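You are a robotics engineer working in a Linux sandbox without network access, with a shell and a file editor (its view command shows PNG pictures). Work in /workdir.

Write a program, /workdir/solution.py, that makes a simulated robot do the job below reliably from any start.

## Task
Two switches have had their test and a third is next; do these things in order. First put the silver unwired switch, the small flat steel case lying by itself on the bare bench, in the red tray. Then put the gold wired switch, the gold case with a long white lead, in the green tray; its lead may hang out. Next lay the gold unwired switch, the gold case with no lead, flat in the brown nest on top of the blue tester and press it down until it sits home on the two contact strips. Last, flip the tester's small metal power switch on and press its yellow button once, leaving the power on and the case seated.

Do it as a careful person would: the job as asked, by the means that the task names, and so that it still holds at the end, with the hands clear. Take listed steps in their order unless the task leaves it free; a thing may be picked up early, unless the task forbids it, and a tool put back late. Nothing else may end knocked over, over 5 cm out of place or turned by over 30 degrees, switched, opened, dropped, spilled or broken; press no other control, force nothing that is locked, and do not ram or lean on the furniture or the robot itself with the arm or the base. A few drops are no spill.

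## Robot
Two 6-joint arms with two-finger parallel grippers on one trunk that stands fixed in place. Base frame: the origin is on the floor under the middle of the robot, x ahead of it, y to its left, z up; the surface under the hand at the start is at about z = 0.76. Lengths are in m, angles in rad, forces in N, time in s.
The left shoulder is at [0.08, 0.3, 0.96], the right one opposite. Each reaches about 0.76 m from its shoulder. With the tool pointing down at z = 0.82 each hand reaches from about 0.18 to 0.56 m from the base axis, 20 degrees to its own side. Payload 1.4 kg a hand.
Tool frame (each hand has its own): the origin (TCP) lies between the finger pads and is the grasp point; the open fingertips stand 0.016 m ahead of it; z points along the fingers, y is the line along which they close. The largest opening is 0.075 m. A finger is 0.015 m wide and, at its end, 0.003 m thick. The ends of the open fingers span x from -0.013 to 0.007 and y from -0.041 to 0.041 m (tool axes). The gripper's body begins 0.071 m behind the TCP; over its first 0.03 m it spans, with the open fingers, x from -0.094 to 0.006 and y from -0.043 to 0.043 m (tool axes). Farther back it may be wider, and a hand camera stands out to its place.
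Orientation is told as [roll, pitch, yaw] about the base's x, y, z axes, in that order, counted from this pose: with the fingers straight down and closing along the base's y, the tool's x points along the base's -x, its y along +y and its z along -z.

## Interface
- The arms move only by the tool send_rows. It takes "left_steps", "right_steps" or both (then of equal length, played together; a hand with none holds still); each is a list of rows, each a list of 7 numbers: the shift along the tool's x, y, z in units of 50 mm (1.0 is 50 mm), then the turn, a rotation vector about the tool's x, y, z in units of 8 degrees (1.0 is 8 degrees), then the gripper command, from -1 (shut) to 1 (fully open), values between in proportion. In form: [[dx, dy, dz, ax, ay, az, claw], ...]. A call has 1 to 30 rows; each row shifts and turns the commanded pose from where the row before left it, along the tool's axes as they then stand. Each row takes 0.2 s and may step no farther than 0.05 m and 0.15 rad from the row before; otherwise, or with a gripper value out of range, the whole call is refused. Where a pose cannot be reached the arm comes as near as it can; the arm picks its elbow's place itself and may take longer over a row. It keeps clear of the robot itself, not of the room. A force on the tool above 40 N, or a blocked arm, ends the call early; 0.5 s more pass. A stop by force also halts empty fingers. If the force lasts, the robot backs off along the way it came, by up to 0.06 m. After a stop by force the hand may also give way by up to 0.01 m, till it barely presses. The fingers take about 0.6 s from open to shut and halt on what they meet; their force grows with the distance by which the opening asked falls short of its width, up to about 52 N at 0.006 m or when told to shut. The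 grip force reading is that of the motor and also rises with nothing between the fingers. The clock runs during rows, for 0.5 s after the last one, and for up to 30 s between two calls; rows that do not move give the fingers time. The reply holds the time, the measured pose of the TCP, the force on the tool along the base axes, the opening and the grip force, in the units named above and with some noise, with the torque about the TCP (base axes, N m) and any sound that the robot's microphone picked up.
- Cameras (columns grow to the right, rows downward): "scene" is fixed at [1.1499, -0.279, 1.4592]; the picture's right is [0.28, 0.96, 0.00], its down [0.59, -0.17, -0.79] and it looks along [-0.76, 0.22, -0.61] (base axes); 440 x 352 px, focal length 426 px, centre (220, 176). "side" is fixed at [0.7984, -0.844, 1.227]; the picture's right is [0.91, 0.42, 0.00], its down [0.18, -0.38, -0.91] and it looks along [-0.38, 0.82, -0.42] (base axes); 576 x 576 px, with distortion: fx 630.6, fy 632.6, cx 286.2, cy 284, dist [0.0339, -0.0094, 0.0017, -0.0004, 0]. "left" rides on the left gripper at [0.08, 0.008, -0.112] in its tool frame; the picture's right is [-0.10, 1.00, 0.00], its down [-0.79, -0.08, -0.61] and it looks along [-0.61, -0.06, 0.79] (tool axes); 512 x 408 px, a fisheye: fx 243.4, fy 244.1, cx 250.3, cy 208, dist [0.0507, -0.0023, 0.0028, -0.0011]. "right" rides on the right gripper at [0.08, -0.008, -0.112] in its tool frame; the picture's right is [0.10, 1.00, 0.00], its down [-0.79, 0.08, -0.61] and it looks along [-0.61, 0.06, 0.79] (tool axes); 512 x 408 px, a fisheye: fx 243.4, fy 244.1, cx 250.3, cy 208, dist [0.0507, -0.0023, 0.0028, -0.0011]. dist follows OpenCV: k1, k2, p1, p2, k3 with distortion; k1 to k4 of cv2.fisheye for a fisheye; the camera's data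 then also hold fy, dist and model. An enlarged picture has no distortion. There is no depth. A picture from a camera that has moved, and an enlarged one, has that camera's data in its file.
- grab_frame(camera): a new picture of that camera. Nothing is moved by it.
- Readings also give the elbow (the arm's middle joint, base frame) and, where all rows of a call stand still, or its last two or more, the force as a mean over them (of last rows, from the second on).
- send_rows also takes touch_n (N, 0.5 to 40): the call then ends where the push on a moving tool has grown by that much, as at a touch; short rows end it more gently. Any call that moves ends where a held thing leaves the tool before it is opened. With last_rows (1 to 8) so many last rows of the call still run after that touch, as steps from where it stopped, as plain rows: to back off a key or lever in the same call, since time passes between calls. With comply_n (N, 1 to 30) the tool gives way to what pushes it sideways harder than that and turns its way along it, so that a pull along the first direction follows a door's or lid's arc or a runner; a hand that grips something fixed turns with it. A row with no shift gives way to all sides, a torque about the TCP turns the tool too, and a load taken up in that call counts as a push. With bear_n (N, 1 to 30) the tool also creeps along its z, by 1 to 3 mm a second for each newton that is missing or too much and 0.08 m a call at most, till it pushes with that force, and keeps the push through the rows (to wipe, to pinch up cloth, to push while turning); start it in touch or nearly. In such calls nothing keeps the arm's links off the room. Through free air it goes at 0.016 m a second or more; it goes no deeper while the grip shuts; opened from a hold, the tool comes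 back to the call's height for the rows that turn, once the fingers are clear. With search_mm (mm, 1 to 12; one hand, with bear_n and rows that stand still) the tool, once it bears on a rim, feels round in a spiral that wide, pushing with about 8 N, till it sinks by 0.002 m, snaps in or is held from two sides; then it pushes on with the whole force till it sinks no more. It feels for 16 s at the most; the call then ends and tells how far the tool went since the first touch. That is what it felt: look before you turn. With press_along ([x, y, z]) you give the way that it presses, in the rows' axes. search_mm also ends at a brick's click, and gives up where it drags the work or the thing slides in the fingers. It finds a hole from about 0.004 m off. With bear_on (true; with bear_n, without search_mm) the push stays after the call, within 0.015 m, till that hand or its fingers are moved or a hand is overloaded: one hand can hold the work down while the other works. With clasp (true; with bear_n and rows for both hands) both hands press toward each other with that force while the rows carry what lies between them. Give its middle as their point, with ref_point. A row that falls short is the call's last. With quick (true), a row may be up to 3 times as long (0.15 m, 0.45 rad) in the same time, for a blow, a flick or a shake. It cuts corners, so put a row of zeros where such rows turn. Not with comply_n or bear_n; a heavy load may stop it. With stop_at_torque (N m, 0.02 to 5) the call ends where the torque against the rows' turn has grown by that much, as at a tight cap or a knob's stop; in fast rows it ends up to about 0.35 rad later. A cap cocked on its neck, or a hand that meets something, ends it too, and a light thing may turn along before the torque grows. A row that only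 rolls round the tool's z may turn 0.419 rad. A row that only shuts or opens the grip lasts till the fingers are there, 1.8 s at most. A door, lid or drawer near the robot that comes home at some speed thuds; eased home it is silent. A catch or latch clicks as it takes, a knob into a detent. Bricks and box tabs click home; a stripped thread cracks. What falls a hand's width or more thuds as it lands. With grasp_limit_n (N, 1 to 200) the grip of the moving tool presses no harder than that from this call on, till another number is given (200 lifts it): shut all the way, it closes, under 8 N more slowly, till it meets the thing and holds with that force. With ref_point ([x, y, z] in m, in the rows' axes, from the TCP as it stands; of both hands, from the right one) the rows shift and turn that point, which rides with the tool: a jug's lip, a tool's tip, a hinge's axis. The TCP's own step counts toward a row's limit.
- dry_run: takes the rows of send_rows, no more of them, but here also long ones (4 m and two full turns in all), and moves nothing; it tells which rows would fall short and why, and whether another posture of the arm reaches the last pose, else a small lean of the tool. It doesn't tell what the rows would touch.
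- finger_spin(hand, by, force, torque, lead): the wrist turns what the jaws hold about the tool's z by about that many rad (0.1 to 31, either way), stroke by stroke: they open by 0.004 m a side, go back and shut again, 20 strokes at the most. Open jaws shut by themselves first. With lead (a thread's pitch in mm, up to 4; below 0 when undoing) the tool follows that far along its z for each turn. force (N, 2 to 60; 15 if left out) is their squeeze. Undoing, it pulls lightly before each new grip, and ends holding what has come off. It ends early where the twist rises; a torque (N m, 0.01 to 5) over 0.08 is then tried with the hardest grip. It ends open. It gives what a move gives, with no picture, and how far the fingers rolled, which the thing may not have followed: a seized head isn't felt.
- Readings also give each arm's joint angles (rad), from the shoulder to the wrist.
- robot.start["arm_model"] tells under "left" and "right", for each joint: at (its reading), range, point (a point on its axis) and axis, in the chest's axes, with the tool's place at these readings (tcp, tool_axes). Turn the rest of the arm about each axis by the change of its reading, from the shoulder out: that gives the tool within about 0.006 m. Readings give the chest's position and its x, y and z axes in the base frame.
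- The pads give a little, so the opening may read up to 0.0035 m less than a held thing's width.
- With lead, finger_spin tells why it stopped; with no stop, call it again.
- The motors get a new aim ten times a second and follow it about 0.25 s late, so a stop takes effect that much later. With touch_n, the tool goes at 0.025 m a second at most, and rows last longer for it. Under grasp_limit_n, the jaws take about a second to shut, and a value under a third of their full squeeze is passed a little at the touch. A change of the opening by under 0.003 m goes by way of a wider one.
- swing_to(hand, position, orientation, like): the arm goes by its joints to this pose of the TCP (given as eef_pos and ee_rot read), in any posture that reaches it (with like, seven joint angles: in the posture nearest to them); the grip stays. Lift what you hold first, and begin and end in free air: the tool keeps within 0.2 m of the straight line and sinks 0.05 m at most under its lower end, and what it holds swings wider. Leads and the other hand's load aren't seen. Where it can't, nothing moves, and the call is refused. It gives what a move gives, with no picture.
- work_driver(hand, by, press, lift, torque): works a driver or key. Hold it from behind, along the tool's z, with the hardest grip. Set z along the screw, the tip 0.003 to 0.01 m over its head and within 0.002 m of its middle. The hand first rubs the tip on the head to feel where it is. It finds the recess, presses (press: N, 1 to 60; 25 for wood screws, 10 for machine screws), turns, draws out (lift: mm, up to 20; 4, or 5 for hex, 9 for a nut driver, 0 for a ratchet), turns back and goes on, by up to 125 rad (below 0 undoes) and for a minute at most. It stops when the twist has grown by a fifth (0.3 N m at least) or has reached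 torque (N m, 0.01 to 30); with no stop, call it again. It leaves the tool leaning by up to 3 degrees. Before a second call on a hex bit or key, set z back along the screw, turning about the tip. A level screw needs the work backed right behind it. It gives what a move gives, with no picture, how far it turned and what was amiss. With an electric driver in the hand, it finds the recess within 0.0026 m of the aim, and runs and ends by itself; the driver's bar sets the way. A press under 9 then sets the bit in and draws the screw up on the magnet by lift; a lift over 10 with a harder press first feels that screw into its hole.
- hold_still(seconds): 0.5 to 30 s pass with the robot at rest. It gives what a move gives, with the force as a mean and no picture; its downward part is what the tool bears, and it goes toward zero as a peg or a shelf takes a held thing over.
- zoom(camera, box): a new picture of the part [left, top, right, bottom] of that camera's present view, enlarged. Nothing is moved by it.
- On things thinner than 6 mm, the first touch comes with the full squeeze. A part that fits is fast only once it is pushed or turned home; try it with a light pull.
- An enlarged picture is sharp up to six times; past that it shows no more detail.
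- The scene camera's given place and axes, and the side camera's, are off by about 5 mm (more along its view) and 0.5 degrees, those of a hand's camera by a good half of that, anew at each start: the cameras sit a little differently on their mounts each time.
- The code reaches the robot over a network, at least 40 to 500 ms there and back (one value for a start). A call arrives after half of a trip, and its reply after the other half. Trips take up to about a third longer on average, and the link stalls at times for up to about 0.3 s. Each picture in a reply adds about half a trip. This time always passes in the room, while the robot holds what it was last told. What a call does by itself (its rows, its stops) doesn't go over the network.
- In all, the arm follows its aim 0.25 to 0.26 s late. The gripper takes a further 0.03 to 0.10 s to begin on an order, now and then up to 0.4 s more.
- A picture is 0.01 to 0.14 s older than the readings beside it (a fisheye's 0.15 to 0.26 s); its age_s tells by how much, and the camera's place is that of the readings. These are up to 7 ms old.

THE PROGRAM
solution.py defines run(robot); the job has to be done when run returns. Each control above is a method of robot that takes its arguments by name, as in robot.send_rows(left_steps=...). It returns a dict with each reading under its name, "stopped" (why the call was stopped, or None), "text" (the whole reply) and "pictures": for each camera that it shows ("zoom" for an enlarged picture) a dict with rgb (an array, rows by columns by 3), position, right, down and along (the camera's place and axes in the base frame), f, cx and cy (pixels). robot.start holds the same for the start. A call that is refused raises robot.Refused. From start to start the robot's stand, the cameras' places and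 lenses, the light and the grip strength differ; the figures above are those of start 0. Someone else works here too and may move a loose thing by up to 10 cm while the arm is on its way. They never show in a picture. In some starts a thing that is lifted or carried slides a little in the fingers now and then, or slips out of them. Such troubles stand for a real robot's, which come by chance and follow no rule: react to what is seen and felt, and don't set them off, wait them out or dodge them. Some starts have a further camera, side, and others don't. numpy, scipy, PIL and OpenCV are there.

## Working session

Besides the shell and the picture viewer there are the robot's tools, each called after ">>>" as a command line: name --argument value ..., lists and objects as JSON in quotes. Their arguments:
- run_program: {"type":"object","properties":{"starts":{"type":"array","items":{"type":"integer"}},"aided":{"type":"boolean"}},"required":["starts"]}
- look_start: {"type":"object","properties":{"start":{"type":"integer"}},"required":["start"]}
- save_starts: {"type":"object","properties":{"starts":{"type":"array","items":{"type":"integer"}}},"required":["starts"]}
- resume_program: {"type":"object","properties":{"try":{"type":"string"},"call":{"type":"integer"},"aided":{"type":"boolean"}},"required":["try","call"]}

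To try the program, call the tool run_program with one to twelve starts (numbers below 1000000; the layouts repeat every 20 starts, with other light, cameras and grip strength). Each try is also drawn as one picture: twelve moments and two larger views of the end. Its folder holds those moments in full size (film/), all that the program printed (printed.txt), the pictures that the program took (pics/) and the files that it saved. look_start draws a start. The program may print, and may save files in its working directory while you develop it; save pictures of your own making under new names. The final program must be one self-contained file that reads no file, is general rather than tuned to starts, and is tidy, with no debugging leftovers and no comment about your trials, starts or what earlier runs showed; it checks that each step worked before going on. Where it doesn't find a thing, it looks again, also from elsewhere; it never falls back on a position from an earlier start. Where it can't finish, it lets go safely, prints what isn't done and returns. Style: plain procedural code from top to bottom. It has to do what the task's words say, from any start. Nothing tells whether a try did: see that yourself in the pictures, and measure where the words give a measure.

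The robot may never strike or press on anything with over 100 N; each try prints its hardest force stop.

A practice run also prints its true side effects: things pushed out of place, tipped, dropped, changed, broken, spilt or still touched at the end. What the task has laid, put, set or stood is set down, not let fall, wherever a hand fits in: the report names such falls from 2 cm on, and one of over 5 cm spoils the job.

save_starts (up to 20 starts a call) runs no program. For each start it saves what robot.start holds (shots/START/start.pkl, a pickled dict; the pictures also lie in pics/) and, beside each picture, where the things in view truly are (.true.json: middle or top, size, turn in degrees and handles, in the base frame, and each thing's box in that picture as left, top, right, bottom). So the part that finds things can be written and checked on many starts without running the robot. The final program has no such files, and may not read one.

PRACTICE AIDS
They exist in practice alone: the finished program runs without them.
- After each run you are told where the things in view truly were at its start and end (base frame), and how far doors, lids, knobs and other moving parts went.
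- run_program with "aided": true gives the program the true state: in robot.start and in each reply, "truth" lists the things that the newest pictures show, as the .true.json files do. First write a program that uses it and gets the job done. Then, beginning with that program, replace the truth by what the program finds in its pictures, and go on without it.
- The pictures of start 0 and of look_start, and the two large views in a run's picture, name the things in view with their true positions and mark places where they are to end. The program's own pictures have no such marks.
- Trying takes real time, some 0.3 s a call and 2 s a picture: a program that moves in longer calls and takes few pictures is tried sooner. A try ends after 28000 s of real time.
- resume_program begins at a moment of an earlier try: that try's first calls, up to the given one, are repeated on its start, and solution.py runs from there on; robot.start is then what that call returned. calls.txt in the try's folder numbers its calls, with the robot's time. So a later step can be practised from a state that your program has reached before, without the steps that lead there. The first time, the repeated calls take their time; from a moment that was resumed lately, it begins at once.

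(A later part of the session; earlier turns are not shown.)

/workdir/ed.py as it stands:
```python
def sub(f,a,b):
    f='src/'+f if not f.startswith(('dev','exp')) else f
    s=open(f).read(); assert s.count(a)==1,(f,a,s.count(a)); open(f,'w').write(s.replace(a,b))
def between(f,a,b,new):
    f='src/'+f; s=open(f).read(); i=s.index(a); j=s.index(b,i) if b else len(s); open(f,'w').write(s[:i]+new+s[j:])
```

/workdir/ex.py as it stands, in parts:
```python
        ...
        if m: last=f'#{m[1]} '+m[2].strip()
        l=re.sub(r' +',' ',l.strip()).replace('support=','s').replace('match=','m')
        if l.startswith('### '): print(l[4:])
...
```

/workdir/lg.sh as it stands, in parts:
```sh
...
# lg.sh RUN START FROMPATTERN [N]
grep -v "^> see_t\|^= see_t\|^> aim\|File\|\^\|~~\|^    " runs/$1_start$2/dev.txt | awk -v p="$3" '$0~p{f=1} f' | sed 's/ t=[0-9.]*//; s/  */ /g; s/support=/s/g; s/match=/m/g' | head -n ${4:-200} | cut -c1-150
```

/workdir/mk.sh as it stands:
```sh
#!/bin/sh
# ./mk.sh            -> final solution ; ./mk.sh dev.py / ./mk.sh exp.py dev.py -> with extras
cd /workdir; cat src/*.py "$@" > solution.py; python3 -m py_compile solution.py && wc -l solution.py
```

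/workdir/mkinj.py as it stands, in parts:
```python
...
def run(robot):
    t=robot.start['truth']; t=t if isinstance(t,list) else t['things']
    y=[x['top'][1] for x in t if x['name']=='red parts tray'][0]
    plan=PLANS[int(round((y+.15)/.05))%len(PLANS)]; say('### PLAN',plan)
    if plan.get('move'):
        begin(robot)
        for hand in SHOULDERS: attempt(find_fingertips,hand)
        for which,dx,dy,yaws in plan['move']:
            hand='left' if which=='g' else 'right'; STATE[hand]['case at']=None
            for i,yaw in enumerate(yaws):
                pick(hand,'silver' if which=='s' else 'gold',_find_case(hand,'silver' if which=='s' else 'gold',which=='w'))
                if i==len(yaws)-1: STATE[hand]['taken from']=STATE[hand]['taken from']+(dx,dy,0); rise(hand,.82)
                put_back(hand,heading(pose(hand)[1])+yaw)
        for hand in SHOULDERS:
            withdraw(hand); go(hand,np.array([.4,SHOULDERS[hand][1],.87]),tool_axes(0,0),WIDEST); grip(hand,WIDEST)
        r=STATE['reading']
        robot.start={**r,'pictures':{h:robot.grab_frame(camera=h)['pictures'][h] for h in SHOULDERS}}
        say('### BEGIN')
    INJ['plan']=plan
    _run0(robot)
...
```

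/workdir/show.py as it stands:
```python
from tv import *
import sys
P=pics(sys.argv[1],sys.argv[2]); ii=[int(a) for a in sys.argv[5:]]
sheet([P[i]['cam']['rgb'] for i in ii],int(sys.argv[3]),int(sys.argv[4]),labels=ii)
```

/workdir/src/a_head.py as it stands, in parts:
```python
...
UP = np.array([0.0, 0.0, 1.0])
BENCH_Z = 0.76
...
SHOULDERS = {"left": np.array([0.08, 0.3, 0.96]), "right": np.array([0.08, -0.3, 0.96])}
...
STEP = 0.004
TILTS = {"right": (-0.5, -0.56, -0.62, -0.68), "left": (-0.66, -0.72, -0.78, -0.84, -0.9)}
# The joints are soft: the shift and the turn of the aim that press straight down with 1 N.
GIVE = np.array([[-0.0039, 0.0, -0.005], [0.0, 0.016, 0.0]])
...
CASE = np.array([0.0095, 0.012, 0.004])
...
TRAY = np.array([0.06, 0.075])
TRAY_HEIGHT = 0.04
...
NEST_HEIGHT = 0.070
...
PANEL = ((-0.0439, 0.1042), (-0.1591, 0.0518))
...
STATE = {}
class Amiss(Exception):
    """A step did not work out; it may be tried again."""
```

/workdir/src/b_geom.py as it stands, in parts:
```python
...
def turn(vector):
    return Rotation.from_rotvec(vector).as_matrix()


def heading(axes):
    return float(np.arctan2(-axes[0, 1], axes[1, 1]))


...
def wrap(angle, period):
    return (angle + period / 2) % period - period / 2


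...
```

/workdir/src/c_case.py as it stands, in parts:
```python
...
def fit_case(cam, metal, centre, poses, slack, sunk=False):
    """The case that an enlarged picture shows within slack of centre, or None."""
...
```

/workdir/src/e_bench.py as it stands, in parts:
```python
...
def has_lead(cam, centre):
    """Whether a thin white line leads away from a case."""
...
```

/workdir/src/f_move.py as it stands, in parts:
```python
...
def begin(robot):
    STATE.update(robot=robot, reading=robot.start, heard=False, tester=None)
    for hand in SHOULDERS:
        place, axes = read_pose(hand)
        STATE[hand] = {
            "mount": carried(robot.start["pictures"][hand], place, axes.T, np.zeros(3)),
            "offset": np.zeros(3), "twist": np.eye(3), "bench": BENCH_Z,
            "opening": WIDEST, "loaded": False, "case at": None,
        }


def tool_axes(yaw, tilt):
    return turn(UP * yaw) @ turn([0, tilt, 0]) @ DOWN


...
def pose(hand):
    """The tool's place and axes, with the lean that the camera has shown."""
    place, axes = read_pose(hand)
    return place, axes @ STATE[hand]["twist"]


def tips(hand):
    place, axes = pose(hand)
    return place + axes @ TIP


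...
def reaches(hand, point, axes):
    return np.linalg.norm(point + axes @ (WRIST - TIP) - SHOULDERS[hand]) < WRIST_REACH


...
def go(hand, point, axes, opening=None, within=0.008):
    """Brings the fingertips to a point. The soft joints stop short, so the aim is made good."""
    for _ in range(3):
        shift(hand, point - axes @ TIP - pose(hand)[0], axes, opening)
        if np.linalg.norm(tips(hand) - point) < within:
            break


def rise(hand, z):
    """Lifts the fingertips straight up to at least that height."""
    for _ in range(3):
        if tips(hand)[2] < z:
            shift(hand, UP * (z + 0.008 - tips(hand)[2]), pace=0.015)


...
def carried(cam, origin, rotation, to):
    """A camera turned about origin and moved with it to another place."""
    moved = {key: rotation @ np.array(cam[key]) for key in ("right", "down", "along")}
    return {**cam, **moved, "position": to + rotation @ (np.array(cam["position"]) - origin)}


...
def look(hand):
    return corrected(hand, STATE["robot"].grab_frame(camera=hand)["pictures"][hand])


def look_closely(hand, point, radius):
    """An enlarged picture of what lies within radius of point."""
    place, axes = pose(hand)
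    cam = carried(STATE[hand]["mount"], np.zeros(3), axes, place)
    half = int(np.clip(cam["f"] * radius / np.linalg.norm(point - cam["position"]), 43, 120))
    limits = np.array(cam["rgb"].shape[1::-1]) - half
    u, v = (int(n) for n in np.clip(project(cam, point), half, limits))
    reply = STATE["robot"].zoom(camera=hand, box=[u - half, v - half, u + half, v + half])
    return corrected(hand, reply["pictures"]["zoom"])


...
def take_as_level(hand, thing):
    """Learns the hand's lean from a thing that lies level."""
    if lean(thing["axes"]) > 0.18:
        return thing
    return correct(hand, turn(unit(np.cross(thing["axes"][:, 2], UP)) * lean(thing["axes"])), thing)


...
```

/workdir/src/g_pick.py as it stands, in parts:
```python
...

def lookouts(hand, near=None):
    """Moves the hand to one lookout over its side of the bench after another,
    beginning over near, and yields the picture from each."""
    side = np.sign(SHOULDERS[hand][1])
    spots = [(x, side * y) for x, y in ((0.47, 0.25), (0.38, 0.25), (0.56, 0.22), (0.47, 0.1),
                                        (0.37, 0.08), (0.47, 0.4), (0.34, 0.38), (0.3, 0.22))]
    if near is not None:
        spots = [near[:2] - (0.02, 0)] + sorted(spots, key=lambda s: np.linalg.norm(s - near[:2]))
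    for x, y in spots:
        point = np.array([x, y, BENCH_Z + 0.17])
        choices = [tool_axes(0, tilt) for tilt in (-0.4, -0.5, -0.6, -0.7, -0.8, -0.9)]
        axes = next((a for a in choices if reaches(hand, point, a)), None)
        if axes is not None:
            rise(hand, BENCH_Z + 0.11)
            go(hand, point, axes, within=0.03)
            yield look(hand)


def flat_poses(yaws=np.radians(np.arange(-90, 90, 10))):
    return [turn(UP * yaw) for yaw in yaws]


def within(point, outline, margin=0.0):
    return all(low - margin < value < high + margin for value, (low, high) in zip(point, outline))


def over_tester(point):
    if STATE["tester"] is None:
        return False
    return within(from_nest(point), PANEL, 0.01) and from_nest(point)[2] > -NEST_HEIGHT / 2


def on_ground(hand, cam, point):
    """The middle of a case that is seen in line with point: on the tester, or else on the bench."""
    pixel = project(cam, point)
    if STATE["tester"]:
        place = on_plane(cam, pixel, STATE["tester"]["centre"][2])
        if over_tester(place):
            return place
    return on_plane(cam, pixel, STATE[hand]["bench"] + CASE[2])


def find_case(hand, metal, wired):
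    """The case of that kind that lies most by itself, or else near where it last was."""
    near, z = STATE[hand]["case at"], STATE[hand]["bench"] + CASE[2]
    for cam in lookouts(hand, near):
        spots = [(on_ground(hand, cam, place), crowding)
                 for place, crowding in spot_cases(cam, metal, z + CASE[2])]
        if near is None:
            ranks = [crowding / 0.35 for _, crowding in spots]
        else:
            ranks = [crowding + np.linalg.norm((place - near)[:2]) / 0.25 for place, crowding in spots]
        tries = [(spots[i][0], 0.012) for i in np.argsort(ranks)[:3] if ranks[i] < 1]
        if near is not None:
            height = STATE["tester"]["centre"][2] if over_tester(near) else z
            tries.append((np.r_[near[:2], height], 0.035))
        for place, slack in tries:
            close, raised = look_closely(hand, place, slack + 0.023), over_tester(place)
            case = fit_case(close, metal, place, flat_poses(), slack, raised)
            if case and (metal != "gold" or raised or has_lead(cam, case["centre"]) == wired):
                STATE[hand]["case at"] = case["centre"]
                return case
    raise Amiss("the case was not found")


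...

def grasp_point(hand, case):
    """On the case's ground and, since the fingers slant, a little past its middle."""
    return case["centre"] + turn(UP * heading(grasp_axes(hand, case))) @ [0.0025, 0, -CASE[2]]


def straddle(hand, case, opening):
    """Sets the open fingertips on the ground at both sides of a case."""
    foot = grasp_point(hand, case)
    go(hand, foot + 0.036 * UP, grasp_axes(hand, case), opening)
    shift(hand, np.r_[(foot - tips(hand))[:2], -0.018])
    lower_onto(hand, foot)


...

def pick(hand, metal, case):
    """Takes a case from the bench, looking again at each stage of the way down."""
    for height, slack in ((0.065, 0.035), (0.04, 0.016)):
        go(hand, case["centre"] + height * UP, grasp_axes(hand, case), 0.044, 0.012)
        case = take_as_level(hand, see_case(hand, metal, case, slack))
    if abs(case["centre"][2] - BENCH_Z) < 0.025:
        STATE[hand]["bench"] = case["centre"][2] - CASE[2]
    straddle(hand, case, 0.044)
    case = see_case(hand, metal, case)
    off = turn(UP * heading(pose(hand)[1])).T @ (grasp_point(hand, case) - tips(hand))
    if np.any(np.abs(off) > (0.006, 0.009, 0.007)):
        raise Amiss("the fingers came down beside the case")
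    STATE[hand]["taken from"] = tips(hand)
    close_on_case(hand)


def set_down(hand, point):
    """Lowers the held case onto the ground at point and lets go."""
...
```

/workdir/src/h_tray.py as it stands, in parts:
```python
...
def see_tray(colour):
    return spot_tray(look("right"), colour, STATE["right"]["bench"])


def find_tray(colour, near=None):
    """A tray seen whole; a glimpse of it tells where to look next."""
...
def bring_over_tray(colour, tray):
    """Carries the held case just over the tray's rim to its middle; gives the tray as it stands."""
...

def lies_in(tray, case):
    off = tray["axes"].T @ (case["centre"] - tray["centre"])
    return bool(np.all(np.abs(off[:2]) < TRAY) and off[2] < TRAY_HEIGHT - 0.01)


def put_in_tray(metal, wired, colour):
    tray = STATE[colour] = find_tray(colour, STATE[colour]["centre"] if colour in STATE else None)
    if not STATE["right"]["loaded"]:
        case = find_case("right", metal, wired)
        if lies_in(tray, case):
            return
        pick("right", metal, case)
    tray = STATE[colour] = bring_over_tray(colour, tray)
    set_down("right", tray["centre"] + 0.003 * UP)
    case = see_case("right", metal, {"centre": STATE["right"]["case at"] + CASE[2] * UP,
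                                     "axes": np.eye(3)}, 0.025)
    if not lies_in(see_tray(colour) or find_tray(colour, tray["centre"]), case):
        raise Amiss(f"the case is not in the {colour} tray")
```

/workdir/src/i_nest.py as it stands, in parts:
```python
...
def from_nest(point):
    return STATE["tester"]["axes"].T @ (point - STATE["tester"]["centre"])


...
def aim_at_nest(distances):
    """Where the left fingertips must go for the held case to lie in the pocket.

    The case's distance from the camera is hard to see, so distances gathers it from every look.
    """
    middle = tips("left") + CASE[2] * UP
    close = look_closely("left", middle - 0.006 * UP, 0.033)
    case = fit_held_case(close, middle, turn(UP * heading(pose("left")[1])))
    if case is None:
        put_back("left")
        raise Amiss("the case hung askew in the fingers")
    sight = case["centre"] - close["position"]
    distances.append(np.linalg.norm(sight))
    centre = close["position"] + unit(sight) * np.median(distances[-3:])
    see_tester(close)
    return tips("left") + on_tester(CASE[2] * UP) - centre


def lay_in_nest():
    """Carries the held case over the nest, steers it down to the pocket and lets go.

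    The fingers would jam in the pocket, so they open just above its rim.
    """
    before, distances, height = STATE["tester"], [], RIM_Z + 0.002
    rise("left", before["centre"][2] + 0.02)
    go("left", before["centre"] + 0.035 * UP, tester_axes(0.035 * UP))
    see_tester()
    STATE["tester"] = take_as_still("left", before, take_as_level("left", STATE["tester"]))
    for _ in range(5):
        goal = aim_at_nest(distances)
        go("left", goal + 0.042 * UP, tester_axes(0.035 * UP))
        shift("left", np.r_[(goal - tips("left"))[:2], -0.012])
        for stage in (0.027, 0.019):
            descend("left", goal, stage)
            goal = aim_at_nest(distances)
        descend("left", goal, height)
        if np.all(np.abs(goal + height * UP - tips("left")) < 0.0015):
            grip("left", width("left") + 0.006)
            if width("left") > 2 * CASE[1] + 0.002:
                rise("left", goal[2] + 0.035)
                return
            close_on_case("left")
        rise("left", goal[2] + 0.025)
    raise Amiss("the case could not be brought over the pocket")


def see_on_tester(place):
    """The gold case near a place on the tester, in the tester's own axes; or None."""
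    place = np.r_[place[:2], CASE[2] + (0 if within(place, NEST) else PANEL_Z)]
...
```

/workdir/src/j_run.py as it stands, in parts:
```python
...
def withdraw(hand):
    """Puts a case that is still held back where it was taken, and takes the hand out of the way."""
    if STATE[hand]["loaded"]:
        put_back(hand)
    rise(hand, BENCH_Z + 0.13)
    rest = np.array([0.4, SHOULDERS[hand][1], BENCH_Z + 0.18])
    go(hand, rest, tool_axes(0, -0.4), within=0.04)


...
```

```bash
cd /workdir && python3 - <<'E'
from ed import *
sub('f_move.py','STATE.update(robot=robot, reading=robot.start, heard=False, tester=None)','STATE.update(robot=robot, reading=robot.start, heard=False, tester=None, trays={})')
sub('a_head.py','''TILTS = {"right": (-0.5, -0.56, -0.62, -0.68), "left": (-0.66, -0.72, -0.78, -0.84, -0.9)}
''','''USUAL_TILT = {"right": -0.5, "left": -0.66}
''')
between('g_pick.py','def lookouts','def flat_poses','''def lookouts(hand, near=None):
    """Moves the hand to one lookout over its side of the bench after another,
    beginning over near, and yields the picture from each."""
    shoulder = SHOULDERS[hand][1]
    spots = [(x, np.sign(shoulder) * y, 0) for x, y in LOOKOUTS]
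    if near is not None:
        spots.sort(key=lambda spot: np.linalg.norm(spot[:2] - near[:2]))
        spots[:0] = [(near[0] - 0.02, near[1], 0), (*near[:2], 1.1 * np.sign(near[1] - shoulder))]
    for x, y, yaw in spots:
        point = np.array([x, y, BENCH_Z + 0.17])
        choices = [tool_axes(yaw, tilt) for tilt in (-0.4, -0.5, -0.6, -0.7, -0.8, -0.9)]
        axes = next((a for a in choices if reaches(hand, point, a)), None)
        if axes is not None:
            rise(hand, BENCH_Z + 0.11)
            go(hand, point, axes, close_enough=0.03)
            yield look(hand)


''')
sub('a_head.py','''# The joints are soft''','''# Where a hand looks for things: x, and y toward its own side.
LOOKOUTS = ((0.47, 0.25), (0.38, 0.25), (0.56, 0.22), (0.47, 0.1),
            (0.37, 0.08), (0.47, 0.4), (0.34, 0.38), (0.3, 0.22))
# The joints are soft''')
between('g_pick.py','def over_tester','def on_ground','''def in_tray(tray, point):
    off = tray["axes"].T @ (point - tray["centre"])
    return bool(np.all(np.abs(off[:2]) < TRAY) and off[2] < TRAY_HEIGHT)


def tray_between(start, end):
    points = np.linspace(start, end, 30)
    return any(in_tray(tray, point) for tray in STATE["trays"].values() for point in points)


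def over_tester(point):
    if STATE["tester"] is None:
        return False
    return within(from_nest(point), PANEL, 0.01) and from_nest(point)[2] > -NEST_HEIGHT / 2


''')
between('g_pick.py','            if case and (metal','def grasp_point','''            if case is None:
                continue
            case["centre"] = on_ground(hand, close, case["centre"])
            known = metal != "gold" or raised or (wired and near is not None)
            if known or has_lead(cam, case["centre"]) == wired:
                STATE[hand]["case at"] = case["centre"]
                return case
    raise Amiss("the case was not found")


def see_case(hand, metal, case, slack):
    """The case once more, within slack of where it was just seen; or None."""
    poses = flat_poses(heading(case["axes"]) + np.array([-0.3, -0.15, 0, 0.15, 0.3]))
    close = look_closely(hand, case["centre"], slack + 0.015)
    return fit_case(close, metal, case["centre"], poses, slack)


def follow_case(hand, metal, case, slack):
    """Looks at a case again on the way to it. Gives None only if a tray now hides it."""
    seen = see_case(hand, metal, case, slack)
    foot = case["centre"] - (0.015, 0, CASE[2])
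    if seen is None and not tray_between(foot, hand_camera(hand)["position"]):
        raise Amiss("the case is no longer where it was")
    return seen


def reaching_axes(hand, point, yaw, tilt=None):
    """Tool axes that reach point, tilted no farther than need be beyond tilt."""
    for needed in np.arange(tilt or USUAL_TILT[hand], -0.91, -0.06):
        if reaches(hand, point, tool_axes(yaw, needed)):
            return tool_axes(yaw, needed)
    raise Amiss("the place is out of reach")


def grasp_axes(hand, case):
    """Tool axes that reach the case with the fingers at its ends, or else at its sides.

    Close behind a tray the fingers come down steeply.
    """
    yaw = wrap(heading(case["axes"]), np.pi)
    if abs(yaw) > 1.05:
        yaw = wrap(yaw + np.pi / 2, np.pi)
    cramped = tray_between(case["centre"], case["centre"] - (0.045, 0, 0))
    return reaching_axes(hand, case["centre"], yaw, -0.08 if cramped else None)


''')
between('g_pick.py','def pick(','    STATE[hand]["taken from"]','''def pick(hand, metal, case):
    """Takes a case from the bench, looking again at each stage of the way down."""
    for height, slack in ((0.065, 0.035), (0.04, 0.016)):
        go(hand, case["centre"] + height * UP, grasp_axes(hand, case), 0.044, 0.012)
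        seen = follow_case(hand, metal, case, slack)
        if seen:
            case = take_as_level(hand, seen)
    if abs(case["centre"][2] - BENCH_Z) < 0.025:
        STATE[hand]["bench"] = case["centre"][2] - CASE[2]
    straddle(hand, case, 0.044)
    case = follow_case(hand, metal, case, 0.016) or case
    off = turn(UP * heading(pose(hand)[1])).T @ (grasp_point(hand, case) - tips(hand))
    if np.any(np.abs(off) > (0.006, 0.009, 0.007)):
        raise Amiss("the fingers came down beside the case")
''')
sub('f_move.py','''def look_closely(hand, point, radius):
    """An enlarged picture of what lies within radius of point."""
    place, axes = pose(hand)
    cam = carried(STATE[hand]["mount"], np.zeros(3), axes, place)
''','''def hand_camera(hand):
    place, axes = pose(hand)
    return carried(STATE[hand]["mount"], np.zeros(3), axes, place)


def look_closely(hand, point, radius):
    """An enlarged picture of what lies within radius of point."""
    cam = hand_camera(hand)
''')
between('h_tray.py','def lies_in',None,'''def put_in_tray(metal, wired, colour):
    trays = STATE["trays"]
    trays[colour] = find_tray(colour, trays[colour]["centre"] if colour in trays else None)
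    if not STATE["right"]["loaded"]:
        case = find_case("right", metal, wired)
        if in_tray(trays[colour], case["centre"]):
            return
        pick("right", metal, case)
    trays[colour] = bring_over_tray(colour, trays[colour])
    set_down("right", trays[colour]["centre"] + 0.003 * UP)
    laid = {"centre": STATE["right"]["case at"] + CASE[2] * UP, "axes": np.eye(3)}
    case = see_case("right", metal, laid, 0.025)
    trays[colour] = see_tray(colour) or find_tray(colour, trays[colour]["centre"])
    if case is None or not in_tray(trays[colour], case["centre"]):
        raise Amiss(f"the case is not seen in the {colour} tray")


''')
import re
for f in ('f_move.py','g_pick.py','h_tray.py','i_nest.py','j_run.py'):
    s=open('src/'+f).read()
    s=s.replace('within=0','close_enough=0').replace('- point) < within:','- point) < close_enough:')
    open('src/'+f,'w').write(s)
E
grep -n "within\b" src/*.py | grep -v '"""' ; grep -n "TILTS" src/*.py *.py | grep -v solution
```

```text
src/g_pick.py:25:def within(point, outline, margin=0.0):
src/g_pick.py:42:    return within(from_nest(point), PANEL, 0.01) and from_nest(point)[2] > -NEST_HEIGHT / 2
src/i_nest.py:84:    place = np.r_[place[:2], CASE[2] + (0 if within(place, NEST) else PANEL_Z)]
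```

```bash
cd /workdir && python3 - <<'E'
from ed import *
sub('g_pick.py','np.abs(off[:2]) < TRAY) and','np.abs(off[:2]) < TRAY - 0.004) and')
E
python3 mkinj.py "[{'slip':[['s','bring_over_tray','go',0.3],['w','bring_over_tray','go',0.4],['g','lay_in_nest','go',0.6]]},{'slip':[['s','bring_over_tray','go',0.45],['w','bring_over_tray','go',0.25],['g','lay_in_nest','go',1.0]]},{'move':[['s',-0.02,0.075,[0.7]],['w',0.0,-0.09,[-0.6]],['g',-0.04,0.08,[0.6]]]}]" && ./mk.sh inj.py dev.py
```

```text
1372 solution.py
```

>>> run_program --starts '[0,4,1]' --aided true

```text
start 0: the program ran to its end; ended at 469 s after 352 calls; force stops 0; side effects: unwired switch was let fall 5 cm into its place; picture: runs/018_start0/film.png
truly, at the start (base frame, m): unwired switch middle [0.55, -0.23, 0.764], turned -90.0 degrees; red parts tray top [0.43, -0.15, 0.763], turned -90.0 degrees; wired switch middle [0.57, -0.34, 0.764], turned -90.0 degrees; green parts tray top [0.43, -0.4, 0.763], turned -90.0 degrees; unwired switch middle [0.51, 0.23, 0.764], turned -90.0 degrees; tester nest top [0.65, 0.232, 0.83], turned -90.0 degrees; tester power switch middle [0.643, 0.107, 0.839], turned to -18.0 degrees (shut -18.0, open 18.0); test button middle [0.647, 0.16, 0.827], slid to -0.0 (shut 0.0, open 0.004); parts tray middle [0.43, -0.4, 0.78], turned -90.0 degrees; parts tray middle [0.43, -0.15, 0.78], turned -90.0 degrees; wired switch middle [0.464, 0.549, 0.843], turned -47.0 degrees; cooling fan switch middle [0.66, -0.186, 0.852], turned to -18.0 degrees (shut -18.0, open 18.0); steel case middle [0.417, 0.581, 0.764], turned -110.0 degrees; switch lead middle [0.699, -0.241, 0.812]; heat dial middle [0.664, -0.131, 0.845], turned to 0.0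 degrees (shut 0.0, open 180.0); wired switch middle [0.477, 0.6, 0.805], turned -159.0 degrees
truly, at the end (base frame, m): unwired switch middle [0.511, -0.171, 0.764], turned -105.0 degrees; red parts tray top [0.44, -0.11, 0.763], turned -92.0 degrees; wired switch middle [0.411, -0.405, 0.77], turned -96.0 degrees; green parts tray top [0.433, -0.406, 0.763], turned -90.0 degrees; unwired switch middle [0.648, 0.232, 0.834], turned -90.0 degrees; tester nest top [0.65, 0.232, 0.83], turned -90.0 degrees; tester power switch middle [0.651, 0.107, 0.839], turned to 18.0 degrees (shut -18.0, open 18.0); test button middle [0.647, 0.16, 0.827], slid to -0.0 (shut 0.0, open 0.004); switch lead middle [0.542, -0.309, 0.819]; parts tray middle [0.433, -0.406, 0.78], turned -90.0 degrees; parts tray middle [0.44, -0.11, 0.78], turned -92.0 degrees; wired switch middle [0.464, 0.549, 0.843], turned -47.0 degrees; cooling fan switch middle [0.66, -0.186, 0.852], turned to -18.0 degrees (shut -18.0, open 18.0); heat dial middle [0.664, -0.131, 0.845], turned to -0.0 degrees (shut 0.0, open 180.0); wired switch middle [0.477, 0.6, 0.805], turned -159.0 degrees; switch bunch middle [0.623, 0.53, 0.789], turned -90.0 degrees
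truly, parts that move: tester power switch turns from -18 (shut) to 18 (open) degrees: -18 at the start, -18 to 18 on the way, 18 at the end; test button slides from 0 (shut) to 4 (open) mm: -0 at the start, -0 to 4 on the way, -0 at the end; cooling fan switch turns from -18 (shut) to 18 (open) degrees: -18 at the start, -18 to -18 on the way, -18 at the end; heat dial turns from 0 (shut) to 180 (open) degrees: 0 at the start, 0 to 0 on the way, -0 at the end
put_in_tray: the case slipped out of the fingers
put_in_tray: the fingers did not close on the case
put_in_tray: the case is not seen in the red tray
put_in_tray: the case slipped out of the fingers
seat_in_nest: the case slipped out of the fingers

start 4: the program ran to its end; ended at 847 s after 698 calls; force stops 0; side effects: none; picture: runs/018_start4/film.png
truly, at the start (base frame, m): unwired switch middle [0.55, -0.13, 0.764], turned -90.0 degrees; red parts tray top [0.43, -0.05, 0.763], turned -90.0 degrees; wired switch middle [0.57, -0.24, 0.764], turned -90.0 degrees; green parts tray top [0.43, -0.3, 0.763], turned -90.0 degrees; unwired switch middle [0.51, 0.33, 0.764], turned -90.0 degrees; tester nest top [0.65, 0.332, 0.83], turned -90.0 degrees; tester power switch middle [0.643, 0.207, 0.839], turned to -18.0 degrees (shut -18.0, open 18.0); test button middle [0.647, 0.26, 0.827], slid to -0.0 (shut 0.0, open 0.004); parts tray middle [0.43, -0.3, 0.78], turned -90.0 degrees; parts tray middle [0.43, -0.05, 0.78], turned -90.0 degrees; cooling fan switch middle [0.66, -0.086, 0.852], turned to -18.0 degrees (shut -18.0, open 18.0); switch lead middle [0.699, -0.141, 0.812]; wired switch middle [0.464, 0.649, 0.843], turned -47.0 degrees; heat dial middle [0.664,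 -0.031, 0.845], turned to 0.0 degrees (shut 0.0, open 180.0); switch bunch middle [0.623, 0.63, 0.789], turned -90.0 degrees; switch bunch middle [0.686, 0.582, 0.805], turned -90.0 degrees
truly, at the end (base frame, m): unwired switch middle [0.421, -0.045, 0.768], turned -89.0 degrees; red parts tray top [0.43, -0.05, 0.763], turned -90.0 degrees; wired switch middle [0.407, -0.301, 0.77], turned -112.0 degrees; green parts tray top [0.435, -0.302, 0.763], turned -90.0 degrees; unwired switch middle [0.472, 0.381, 0.764], turned -90.0 degrees; tester nest top [0.65, 0.332, 0.83], turned -90.0 degrees; tester power switch middle [0.643, 0.207, 0.839], turned to -18.0 degrees (shut -18.0, open 18.0); test button middle [0.647, 0.26, 0.827], slid to -0.0 (shut 0.0, open 0.004); parts tray middle [0.435, -0.302, 0.78], turned -90.0 degrees; switch lead middle [0.559, -0.244, 0.794]; parts tray middle [0.43, -0.05, 0.78], turned -90.0 degrees; cooling fan switch middle [0.66, -0.086, 0.852], turned to -18.0 degrees (shut -18.0, open 18.0); wired switch middle [0.464, 0.649, 0.843], turned -47.0 degrees; heat dial middle [0.664, -0.031, 0.845], turned to 0.0 degrees (shut 0.0, open 180.0); switch bunch middle [0.623, 0.63, 0.789], turned -90.0 degrees; switch bunch middle [0.686, 0.582, 0.805], turned -90.0 degrees
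truly, parts that move: tester power switch turns from -18 (shut) to 18 (open) degrees: -18 at the start, -18 to -18 on the way, -18 at the end; test button slides from 0 (shut) to 4 (open) mm: -0 at the start, -0 to -0 on the way, -0 at the end; cooling fan switch turns from -18 (shut) to 18 (open) degrees: -18 at the start, -18 to -18 on the way, -18 at the end; heat dial turns from 0 (shut) to 180 (open) degrees: 0 at the start, 0 to 0 on the way, 0 at the end; top drawer slides from 0 (shut) to 315 (open) mm: 0 at the start, 0 to 0 on the way, 0 at the end; mains isolator knob turns from 0 (shut) to 90 (open) degrees: 90 at the start, 90 to 90 on the way, 90 at the end
put_in_tray: the fingers came down beside the case
seat_in_nest: the fingers did not close on the case
seat_in_nest: the fingers did not close on the case
seat_in_nest: the case does not sit home
seat_in_nest: the case hung askew in the fingers
seat_in_nest: the case hung askew in the fingers
seat_in_nest: the case hung askew in the fingers
Not done: gold unwired switch seated in the nest; power switch on; yellow button pressed

start 1: the program ran to its end; ended at 556 s after 383 calls; force stops 0; side effects: none; picture: runs/018_start1/film.png
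truly, at the start (base frame, m): unwired switch middle [0.55, -0.13, 0.764], turned -90.0 degrees; red parts tray top [0.43, -0.05, 0.763], turned -90.0 degrees; wired switch middle [0.57, -0.24, 0.764], turned -90.0 degrees; green parts tray top [0.43, -0.3, 0.763], turned -90.0 degrees; unwired switch middle [0.51, 0.33, 0.764], turned -90.0 degrees; tester nest top [0.65, 0.332, 0.83], turned -90.0 degrees; tester power switch middle [0.643, 0.207, 0.839], turned to -18.0 degrees (shut -18.0, open 18.0); test button middle [0.647, 0.26, 0.827], slid to -0.0 (shut 0.0, open 0.004); parts tray middle [0.43, -0.3, 0.78], turned -90.0 degrees; parts tray middle [0.43, -0.05, 0.78], turned -90.0 degrees; cooling fan switch middle [0.66, -0.086, 0.852], turned to -18.0 degrees (shut -18.0, open 18.0); switch lead middle [0.699, -0.141, 0.812]; wired switch middle [0.464, 0.649, 0.843], turned -47.0 degrees; heat dial middle [0.664, -0.031, 0.845], turned to 0.0 degrees (shut 0.0, open 180.0); switch bunch middle [0.623, 0.63, 0.789], turned -90.0 degrees; switch bunch middle [0.686, 0.582, 0.805], turned -90.0 degrees
truly, at the end (base frame, m): unwired switch middle [0.426, -0.049, 0.768], turned -86.0 degrees; red parts tray top [0.431, -0.052, 0.763], turned -90.0 degrees; wired switch middle [0.411, -0.307, 0.77], turned -105.0 degrees; green parts tray top [0.435, -0.305, 0.763], turned -90.0 degrees; unwired switch middle [0.653, 0.332, 0.834], turned -90.0 degrees; tester nest top [0.65, 0.332, 0.83], turned -90.0 degrees; tester power switch middle [0.651, 0.207, 0.839], turned to 17.9 degrees (shut -18.0, open 18.0); test button middle [0.647, 0.26, 0.827], slid to -0.0 (shut 0.0, open 0.004); parts tray middle [0.435, -0.305, 0.78], turned -90.0 degrees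; switch lead middle [0.561, -0.239, 0.796]; parts tray middle [0.431, -0.052, 0.78], turned -90.0 degrees; cooling fan switch middle [0.66, -0.086, 0.852], turned to -18.0 degrees (shut -18.0, open 18.0); heat dial middle [0.664, -0.031, 0.845], turned to 0.0 degrees (shut 0.0, open 180.0); switch bunch middle [0.623, 0.63, 0.789], turned -90.0 degrees; switch bunch middle [0.686, 0.582, 0.805], turned -90.0 degrees; white sleeve bunch middle [0.625, 0.658, 0.822], turned -87.0 degrees
truly, parts that move: tester power switch turns from -18 (shut) to 18 (open) degrees: -18 at the start, -18 to 17.9 on the way, 17.9 at the end; test button slides from 0 (shut) to 4 (open) mm: -0 at the start, -0 to 4 on the way, -0 at the end; cooling fan switch turns from -18 (shut) to 18 (open) degrees: -18 at the start, -18 to -18 on the way, -18 at the end; heat dial turns from 0 (shut) to 180 (open) degrees: 0 at the start, 0 to 0 on the way, 0 at the end; mains isolator knob turns from 0 (shut) to 90 (open) degrees: 90 at the start, 90 to 90 on the way, 90 at the end; top drawer slides from 0 (shut) to 315 (open) mm: 0 at the start, 0 to 0 on the way, 0 at the end
```

```bash
cd /workdir && grep -v "^  [0-9]* [lr] t=" runs/018_start4/dev.txt | awk '/> seat_in_nest/{f=1} f' | sed 's/  */ /g; s/support=/s/; s/match=/m/; s/grab_frame/g/' | cut -c1-110 | grep -v "^> lower\|^= find_case\|^> find_case\|^> take_gold\|^! take_gold\|^> back_off\|^= is_seated\|has_lead" | head -150
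```

```text
> seat_in_nest
> find_tester
 282 g #56 unw[471, 404, 764] y-56 t0
= spot_tester <[658.1 322.1 834.1] [ 1.1 -0.5 -1.6] s0.72>
= take_as_level <[657.2 320.1 831.1] [ 0. -0. -1.6] s0.72>
 284 g #57 unw[471, 404, 764] y-56 t0
 285 zoom #58 unw[471, 404, 764] y-56 t0
= fit_case <[486.2 399.5 760.4] [-0.4 -3.3 31.9] s0.86 m0.86>
> pick left gold <[484.4 397.5 764. ] [-0.4 -3.3 31.9] s0.86 m0.86>
 287 zoom #59 unw[471, 404, 764] y-56 t0
= fit_case <[480.9 409.9 765.2] [ 1.6 -2.6 33.7] s0.92 m0.88>
= take_as_level <[477.8 406.4 764.7] [ 0. -0. 33.7] s0.92 m0.88>
 289 zoom #60 unw[471, 404, 764] y-56 t0
= fit_case <[478.7 408.3 764.4] [-1. 2.4 33.3] s0.95 m0.90>
= take_as_level <[480.6 409.9 764.8] [-0. 0. 33.3] s0.95 m0.90>
 297 zoom #61 unw[471, 404, 764] y-56 t0
= fit_case <[480.9 407.9 764.1] [-0.5 1.1 32.7] s0.92 m0.91>
! pick the fingers did not close on the case
! seat_in_nest the fingers did not close on the case
> find_tester
 303 g #62 unw[467, 403, 764] y-57 t0
= spot_tester <[656.6 323.3 830.6] [-1.1 0.6 -2.1] s0.80>
= take_as_level <[658.1 325.8 832.6] [-0. 0. -2.1] s0.80>
> seat_in_nest
 305 g #63 unw[467, 403, 764] y-57 t0
 306 zoom #64 unw[467, 403, 764] y-57 t0
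= fit_case <[477. 403.8 762.9] [ 0.9 -0.6 31.8] s0.89 m0.83>
> pick left gold <[476.1 403.8 764.8] [ 0.9 -0.6 31.8] s0.89 m0.83>
 308 zoom #65 unw[467, 403, 764] y-57 t0
= fit_case <[478.1 407.6 764.4] [ 0.9 -1.7 31.8] s0.92 m0.89>
= take_as_level <[476. 405.4 764.2] [ 0. -0. 31.8] s0.92 m0.89>
 310 zoom #66 unw[467, 403, 764] y-57 t0
= fit_case <[476.2 406.1 764.4] [ 0.3 0.9 32.3] s0.92 m0.91>
= take_as_level <[477.1 406.1 764.5] [ 0. 0. 32.3] s0.92 m0.91>
 319 zoom #67 unw[467, 403, 764] y-57 t0
= fit_case <[477. 406.6 763.9] [-0.4 1.5 31.8] s0.89 m0.90>
! pick the fingers did not close on the case
! seat_in_nest the fingers did not close on the case
> find_tester
 325 g #68 unw[468, 386, 764] y-68 t0
= spot_tester <[655.8 323.5 829.2] [-0.5 0.9 -1.3] s0.83>
= take_as_level <[657.7 324.6 831.2] [-0. 0. -1.3] s0.83>
> seat_in_nest
 327 g #69 unw[468, 386, 764] y-68 t0
 328 zoom #70 unw[468, 386, 764] y-68 t0
= fit_case <[478.2 385.2 760.6] [ 1.5 -1. 20.8] s0.95 m0.84>
> pick left gold <[476.2 385.6 764.5] [ 1.5 -1. 20.8] s0.95 m0.84>
 330 zoom #71 unw[468, 386, 764] y-68 t0
= fit_case <[479. 387.3 764.7] [ 0.9 -1.1 21. ] s0.95 m0.89>
= take_as_level <[477.6 385.6 764.6] [ 0. -0. 21.] s0.95 m0.89>
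 332 zoom #72 unw[468, 386, 764] y-68 t0
= fit_case <[478.4 386.5 764.1] [-0.3 0.7 20.7] s0.93 m0.90>
= take_as_level <[479. 386.9 764.2] [-0. 0. 20.7] s0.93 m0.90>
 343 zoom #73 unw[468, 386, 764] y-68 t0
= fit_case <[479.8 388.8 763.4] [-0.1 1.3 20.8] s0.89 m0.89>
> lay_in_nest
 350 g #74 unw[642, 327, 866] y-95 t2
= take_as_level <[659.6 326.1 832.7] [-0. -0. -1.1] s0.89>
= take_as_still <[659.6 326.1 832.7] [-0. -0. -0.5] s0.89>
> aim_at_nest []
 351 zoom #75 unw[642, 327, 866] y-95 t2
= fit_held_case <[651.3 322.3 868.3] [ 2.3 4.6 -1. ] m0.86>
 352 g #76 unw[642, 327, 866] y-95 t2
= aim_at_nest [666.5 328.6 836.1]
> aim_at_nest [0.1360]
 357 zoom #77 unw[650, 328, 863] y-95 t2
= fit_held_case <[659.6 325.7 864.6] [ 2.3 4.6 -0.7] m0.84>
 358 g #78 unw[650, 328, 863] y-95 t2
= aim_at_nest [666.4 331.7 836. ]
> aim_at_nest [0.1360 0.1359]
 362 zoom #79 unw[650, 329, 854] y-95 t2
= fit_held_case <[660. 327.7 855.6] [ 0. 4.6 -0.6] m0.83>
 363 g #80 unw[650, 329, 854] y-95 t2
= aim_at_nest [666.6 332. 836.3]
> aim_at_nest [0.1360 0.1359 0.1361]
 370 zoom #81 unw[645, 332, 867] y-94 t0
= fit_held_case <[655.1 329.9 870.3] [ 2.3 4.6 -0.5] m0.85>
 371 g #82 unw[645, 332, 867] y-94 t0
= aim_at_nest [666.3 331.6 836.7]
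> aim_at_nest [0.1360 0.1359 0.1361 0.1358]
 379 zoom #83 unw[650, 332, 862] y-94 t2
= fit_held_case <[659.4 329.1 864.6] [ 2.3 4.6 -0.5] m0.86>
 380 g #84 unw[650, 332, 862] y-94 t2
= aim_at_nest [666.8 330.8 837.2]
> aim_at_nest [0.1360 0.1359 0.1361 0.1358]
 384 zoom #85 unw[650, 332, 854] y-94 t3
= fit_held_case <[659.7 328.6 856.3] [ 0. 4.6 -0.6] m0.84>
 385 g #86 unw[650, 332, 854] y-94 t3
= aim_at_nest [666.6 330.4 837.5]
> see_on_tester [0. 0. 0.]
 395 zoom #87 unw[652, 332, 834] y-95 t0
 396 g #88 unw[652, 332, 834] y-95 t0
= fit_case <[661.5 327.2 838. ] [ 0.9 -5.5 -4.5] s0.70 m0.86>
= see_on_tester <[ 2.2 -0.3 4. ] [ 0.8 -5.3 -4.1] >
> press_on [ 2.2 -0.3 8. ] 10
> come_down_on [ 3.7 -0.3 8. ] R[ -0.1 -44.7 -0.3] 0
 398 g #89 unw[652, 332, 834] y-95 t0
> press left 10
= press 7.1300
= press_on 7.1300
> see_on_tester [0. 0. 0.]
 415 zoom #90 unw[641, 334, 835] y-99 t13
 416 g #91 unw[641, 334, 835] y-99 t13
= fit_case <[652.1 329.8 838.8] [-0.7 9.2 -9.9] s0.79 m0.88>
= see_on_tester <[-7.5 2.3 4. ] [-0.9 9.5 -9.7] >
! seat_in_nest the case does not sit home
> find_tester
 418 g #92 unw[641, 334, 835] y-99 t13
= spot_tester <[656.2 326.3 831.1] [-0.5 0.6 -0.9] s0.74>
= take_as_level <[657.5 327.3 832.6] [-0. 0. -0.9] s0.74>
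> seat_in_nest
 421 g #93 unw[641, 334, 835] y-99 t13
> see_on_tester [0. 0. 0.]
 422 zoom #94 unw[641, 334, 835] y-99 t13
 423 g #95 unw[641, 334, 835] y-99 t13
= fit_case <[651.8 332.2 837.3] [-0.5 8.7 -9.5] s0.78 m0.89>
= see_on_tester <[-7.8 2.2 4.1] [-1.1 9.4 -9.5] >
 425 g #96 unw[641, 334, 835] y-99 t13
 426 zoom #97 unw[641, 334, 835] y-99 t13
= fit_case None
 427 zoom #98 unw[641, 334, 835] y-99 t13
= fit_case <[659.2 332. 833.3] [ -1. 8.4 -11.2] s0.61 m0.85>
> pick_from_tester [-0.5 1.9 -0. ]
 430 g #99 unw[641, 334, 835] y-99 t13
> see_on_tester [-0.5 1.9 -0. ]
 431 zoom #100 unw[641, 334, 835] y-99 t13
 432 g #101 unw[641, 334, 835] y-99 t13
= fit_case <[651.9 331.9 837.1] [-0.4 8.7 -9.5] s0.74 m0.91>
= see_on_tester <[-7.9 2.1 4.1] [-1.1 9.4 -9.5] >
> come_down_on [-5.5 1.7 11.1] R[ -3.1 -37.7 -9.1] 0.0400
 435 g #102 unw[641, 334, 835] y-99 t13
> lay_in_nest
 455 g #103 unw[644, 331, 869] y-90 t11
= take_as_level <[659.8 326.4 833.6] [ 0. -0. -0.3] s0.89>
= take_as_still <[659.8 326.4 833.6] [ 0. -0. -0.3] s0.89>
> aim_at_nest []
 456 zoom #104 unw[644, 331, 869] y-90 t11
= fit_held_case <[644. 328.6 877.5] [-4.6 4.6 -0.6] m0.76>
 457 g #105 unw[644, 331, 869] y-90 t11
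= aim_at_nest [675.6 327.3 831.8]
> aim_at_nest [0.1256]
 462 zoom #106 unw[660, 328, 857] y-90 t10
= fit_held_case <[663.2 324.7 864.2] [-2.3 4.6 -0.1] m0.80>
 463 g #107 unw[660, 328, 857] y-90 t10
= aim_at_nest [673.6 329.8 831.8]
> aim_at_nest [0.1256 0.1301]
 467 zoom #108 unw[657, 328, 846] y-90 t10
= fit_held_case <[658.5 327.9 853.8] [-0. 4.6 0.1] m0.77>
 468 g #109 unw[657, 328, 846] y-90 t10
= aim_at_nest [673.9 330.3 831.9]
```

```bash
cd /workdir && grep -h offsets runs/01[5678]_start*/dev.txt | sed 's/  */ /g'; grep -A12 "### BEGIN" runs/018_start4/dev.txt | sed 's/  */ /g' | cut -c1-130;  awk '/#89 /{f=1} f' runs/018_start4/dev.txt | head -22 | sed 's/ t=[0-9.]*//; s/  */ /g' | cut -c1-130
```

```text
offsets [-2.6 -2.1 0.6][-2.1 2.7 -2.3] [-6.7 0.3 4.2][-1.5 2.8 1. ]
offsets [-4.8 -0.7 3.5][ 3. -1.2 -8.4] [ 2.1 -1. -1.7][ 2.3 0.3 -1.3]
offsets [ 3. -1.3 -5.4][-0.7 -2.8 0.3] [-0.1 2.9 -0. ][-2.6 -6.1 1.6]
offsets [-3.1 0.2 3.9][-1.6 1.8 -2.4] [-4.3 -2.5 1.9][-0.6 -3.5 0.3]
offsets [-2.6 -1.7 -1. ][ 0.4 0.6 -1.6] [-0.9 -1.8 1.3][ 1. 3.7 -0.5]
offsets [-2. 0.3 -6. ][ 1.2 -2.8 -0.2] [-1. -1.4 -2.1][ 1.1 -0.6 -0.6]
offsets [-3.4 -0.7 1. ][-1.5 -1. -0.2] [-0.4 -1.8 -0.3][-0.2 0.7 0.1]
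offsets [ 0.7 0.3 -2.8][-0.3 -1.9 -2.1] [-2.2 1.8 -0.1][-3.5 -4. 2.2]
offsets [-1.3 -0.6 5.8][-2.1 1.6 -1.4] [ 0.3 -5.2 -3.4][ 0.9 3.4 -0.6]
offsets [-1.8 -5. -1. ][0.3 1.4 0.7] [ 0.9 -0.4 -5. ][-0.1 -3. 0.1]
offsets [-1.3 1. -3. ][ 1. 3.8 -1. ] [-2.8 0.6 3.4][-2.1 -0.6 1.2]
offsets [ 0.7 -0.6 -4.8][ 1. -3.5 1.1] [-3. 2.6 -1.8][ 0.9 -0.5 -0.5]
offsets [ 0.4 -0.7 -1.2][-1.8 0.5 -5.5] [ 4.8 -1.1 -5.9][ 1.1 2.1 -0.6]
offsets [ 1.8 -3.1 -1.1][-0.3 -2.8 4.8] [-1. 0.3 2.1][ 2.7 -1.1 -1.6]
offsets [-1. -0.6 -2.2][-2. -0.9 0.8] [ 5.7 -0.9 -1.1][ 2.1 3.3 -1.1]
offsets [-0. -0.4 -3.7][-1.3 -0.3 1.8] [-4.9 0.9 5.1][-2.3 -0.7 1.4]
offsets [-6. -1.5 4.3][0. 0. 0.] [-3.5 -0.4 2.9][-1.6 2.5 1. ]
offsets [-4.2 1. 1.5][ 6.3 -2. -4.2] [4.4 1.7 0.7][ 2.4 -0. -1.4]
offsets [-2.5 -2.1 4.4][-1. -2.5 0.4] [-3.1 -2.7 1.8][-1.5 -6.1 0.9]
offsets [-6. -1.6 4.3][-0.1 2.8 -0.3] [-3.5 -0.4 2.9][0. 6.3 3.3]
offsets [-5.1 0.6 1.9][ 2.9 -1.5 -8. ] [5.3 1.8 0.5][ 2.4 -4.5 -1.4]
offsets [-7.1 -2. 4.3][ 0.8 0.5 -1.3] [0. 0. 0.][ 0.7 5.1 -0.3]
### BEGIN
> find_fingertips left
 148 zoom #21 unw[471, 404, 764] y-56 t0
 149 l t=199.1 p=[405. 298.1 892.9] r=[ 1. -2. -1.3] F=[-0.7 0.4 0.1] w=0.0 
 150 zoom #22 unw[471, 404, 764] y-56 t0
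> find_fingertips right
 151 zoom #23 unw[528, -59, 764] y-52 t0 wir[572, -325, 765] y-121 t9
 152 r t=204.1 p=[ 400.6 -299.7 888. ] r=[ 1.1 -4.2 -0.5] F=[-1. -0.4 0.1] w=0.0 
 153 zoom #24 unw[528, -59, 764] y-52 t0 wir[572, -325, 765] y-121 t9
> put_in_tray silver False red
> find_tray red None
 154 r t=206.4 p=[ 464. -250.4 939.1] r=[ -0.1 -21.5 0.6] F=[ 1.9 -1. -1. ] w=0.0 
 155 grab_frame #25 unw[528, -59, 764] y-52 t0 wir[572, -325, 765] y-121 t9
 398 grab_frame #89 unw[652, 332, 834] y-95 t0
 399 l p=[657.8 326.3 897.3] r=[ 2.5 -46.8 -2.9] F=[3.1 0.4 1.7] w=0.0 
 400 l p=[656.4 325.9 892.4] r=[ 2.5 -46.6 -2.9] F=[3.3 0.8 1.4] w=0.0 
 401 l p=[654.5 326. 887. ] r=[ 2.4 -46.4 -2.8] F=[4. 0.9 1.6] w=0.0 
 402 l p=[654.7 325.8 885.5] r=[ 2.5 -46.6 -2.9] F=[0.7 0.3 1.7] w=0.0 
 403 l p=[655.5 326.2 884.5] r=[ 2.5 -47. -2.9] F=[1.4 0.5 2. ] w=0.0 
 404 l p=[655.3 326. 881.8] r=[ 2.5 -47.1 -2.9] F=[0.7 0.6 1.9] w=0.0 
 405 l p=[654.1 325.9 877.3] r=[ 2.5 -47.1 -2.9] F=[1.2 0.5 1.8] w=0.0 
 406 l p=[654.3 326. 873.6] r=[ 2.5 -47.1 -2.9] F=[-1.2 0.1 2.3] w=0.0 
 407 l p=[655. 325.9 870.4] r=[ 2.5 -47.2 -2.9] F=[-0.9 0.3 1.9] w=0.0 
 408 l p=[654.2 326.1 866.2] r=[ 2.5 -47.1 -2.9] F=[0.8 0.4 2.1] w=0.0 
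 409 l p=[654.9 325.9 864.3] r=[ 2.5 -47.2 -2.9] F=[0.1 0.6 2.1] w=0.0 
 410 l p=[654.9 325.9 859.5] r=[ 2.5 -47.1 -2.9] F=[1.7 0.6 2. ] w=0.0 
 411 l p=[654.3 326.1 856.8] r=[ 2.5 -47. -2.9] F=[ 0.2 -0.1 2.1] w=0.0 
> press left 10
 412 l p=[652.3 326.2 846.3] r=[ 2.6 -47.6 -2.8] F=[-0.6 -0.1 7.1] w=0.0 
 413 l p=[651.8 325.8 858.6] r=[ 2.3 -45.5 -2.6] F=[-2.9 -0.1 -2.4] w=0.0 
= press 7.1300
 414 l p=[652.3 325.7 896. ] r=[ 2.3 -45.4 -2.6] F=[ 1.1 0.2 -2.6] w=0.0 
= press_on 7.1300
> see_on_tester [0. 0. 0.]
 415 zoom #90 unw[641, 334, 835] y-99 t13
```

```bash
cd /workdir && cat tv.py; python3 show.py 018 4 4 380 0 1 21 22 61 67 73 90; awk '/#60 /{f=1} f' runs/018_start4/dev.txt | head -18 | sed 's/ t=[0-9.]*//; s/  */ /g' | cut -c1-130
```

```text
from ds import *
import glob,time
for f in sorted(glob.glob('src/[a-e]_*.py')): exec(open(f).read())
def draw(c,f,col=(255,0,255)):
    m=c['rgb'].copy()
    if f is not None:
        _,px,_,o=case_in_picture(c,f['centre'],f['axes'])
        for u in px[o].reshape(-1,2): cv2.circle(m,(int(round(u[0])),int(round(u[1]))),1,col,-1)
    return m
FLAT=[turn([0,0,a]) for a in np.radians(np.arange(-90,90,10))]
def pics(run,s): return pickle.load(open(f'runs/{run}_start{s}/pics.pkl','rb'))
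def rvd(A): return np.degrees(Rotation.from_matrix(A).as_rotvec()).round(1)
def true(p,name,y0=-9,y1=.46):
    c=[t for t in p['truth'] if t['name']==name and y0<t.get('centre',t.get('top'))[1]<y1]
    return c[0] if c else None
def drawT(m,c,T):
    for u in project(c,tester_edges()[0]@T['axes'].T+T['centre']):
        if abs(u).max()<2000: cv2.circle(m,(int(round(u[0])),int(round(u[1]))),1,(0,0,255),-1)
    return m
 289 zoom #60 unw[471, 404, 764] y-56 t0
= fit_case <[478.7 408.3 764.4] [-1. 2.4 33.3] support=0.95 match=0.90>
= take_as_level <[480.6 409.9 764.8] [-0. 0. 33.3] support=0.95 match=0.90>
 290 l p=[472.7 408.8 808.8] r=[ 2.5 -38.7 33. ] F=[-3.6 -1.6 1. ] w=44.1 
 291 l p=[475.4 407.8 788.7] r=[ 2.8 -38.1 32.6] F=[-4.2 -0.5 1.2] w=44.1 
> lower_onto left [482.7 411.3 760.8]
 292 l p=[476.4 407.9 785.8] r=[ 2.8 -38.2 32.7] F=[-3.7 -0.5 1.8] w=44.1 
 293 l p=[477.4 407.9 782.3] r=[ 2.7 -38.2 32.7] F=[-3.8 -0.3 1.9] w=44.1 
 294 l p=[478.3 407.7 779. ] r=[ 2.7 -38.3 32.7] F=[-2.8 -0. 2. ] w=44.1 
 295 l p=[478.6 407.8 778.3] r=[ 2.6 -38.4 32.7] F=[-2.9 -0.4 4.8] w=43.8 
 296 l p=[478.7 407.7 778. ] r=[ 2.6 -38.4 32.7] F=[-3.2 -0. 7.7] w=43.8 
 297 zoom #61 unw[471, 404, 764] y-56 t0
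= fit_case <[480.9 407.9 764.1] [-0.5 1.1 32.7] support=0.92 match=0.91>
 298 l p=[483.6 407.3 777.9] r=[ 1.7 -39.4 33.2] F=[-2.1 -0.2 4.1] w=0.3 
! pick the fingers did not close on the case
! take_gold_case the fingers did not close on the case
! seat_in_nest the fingers did not close on the case
> back_off left
```

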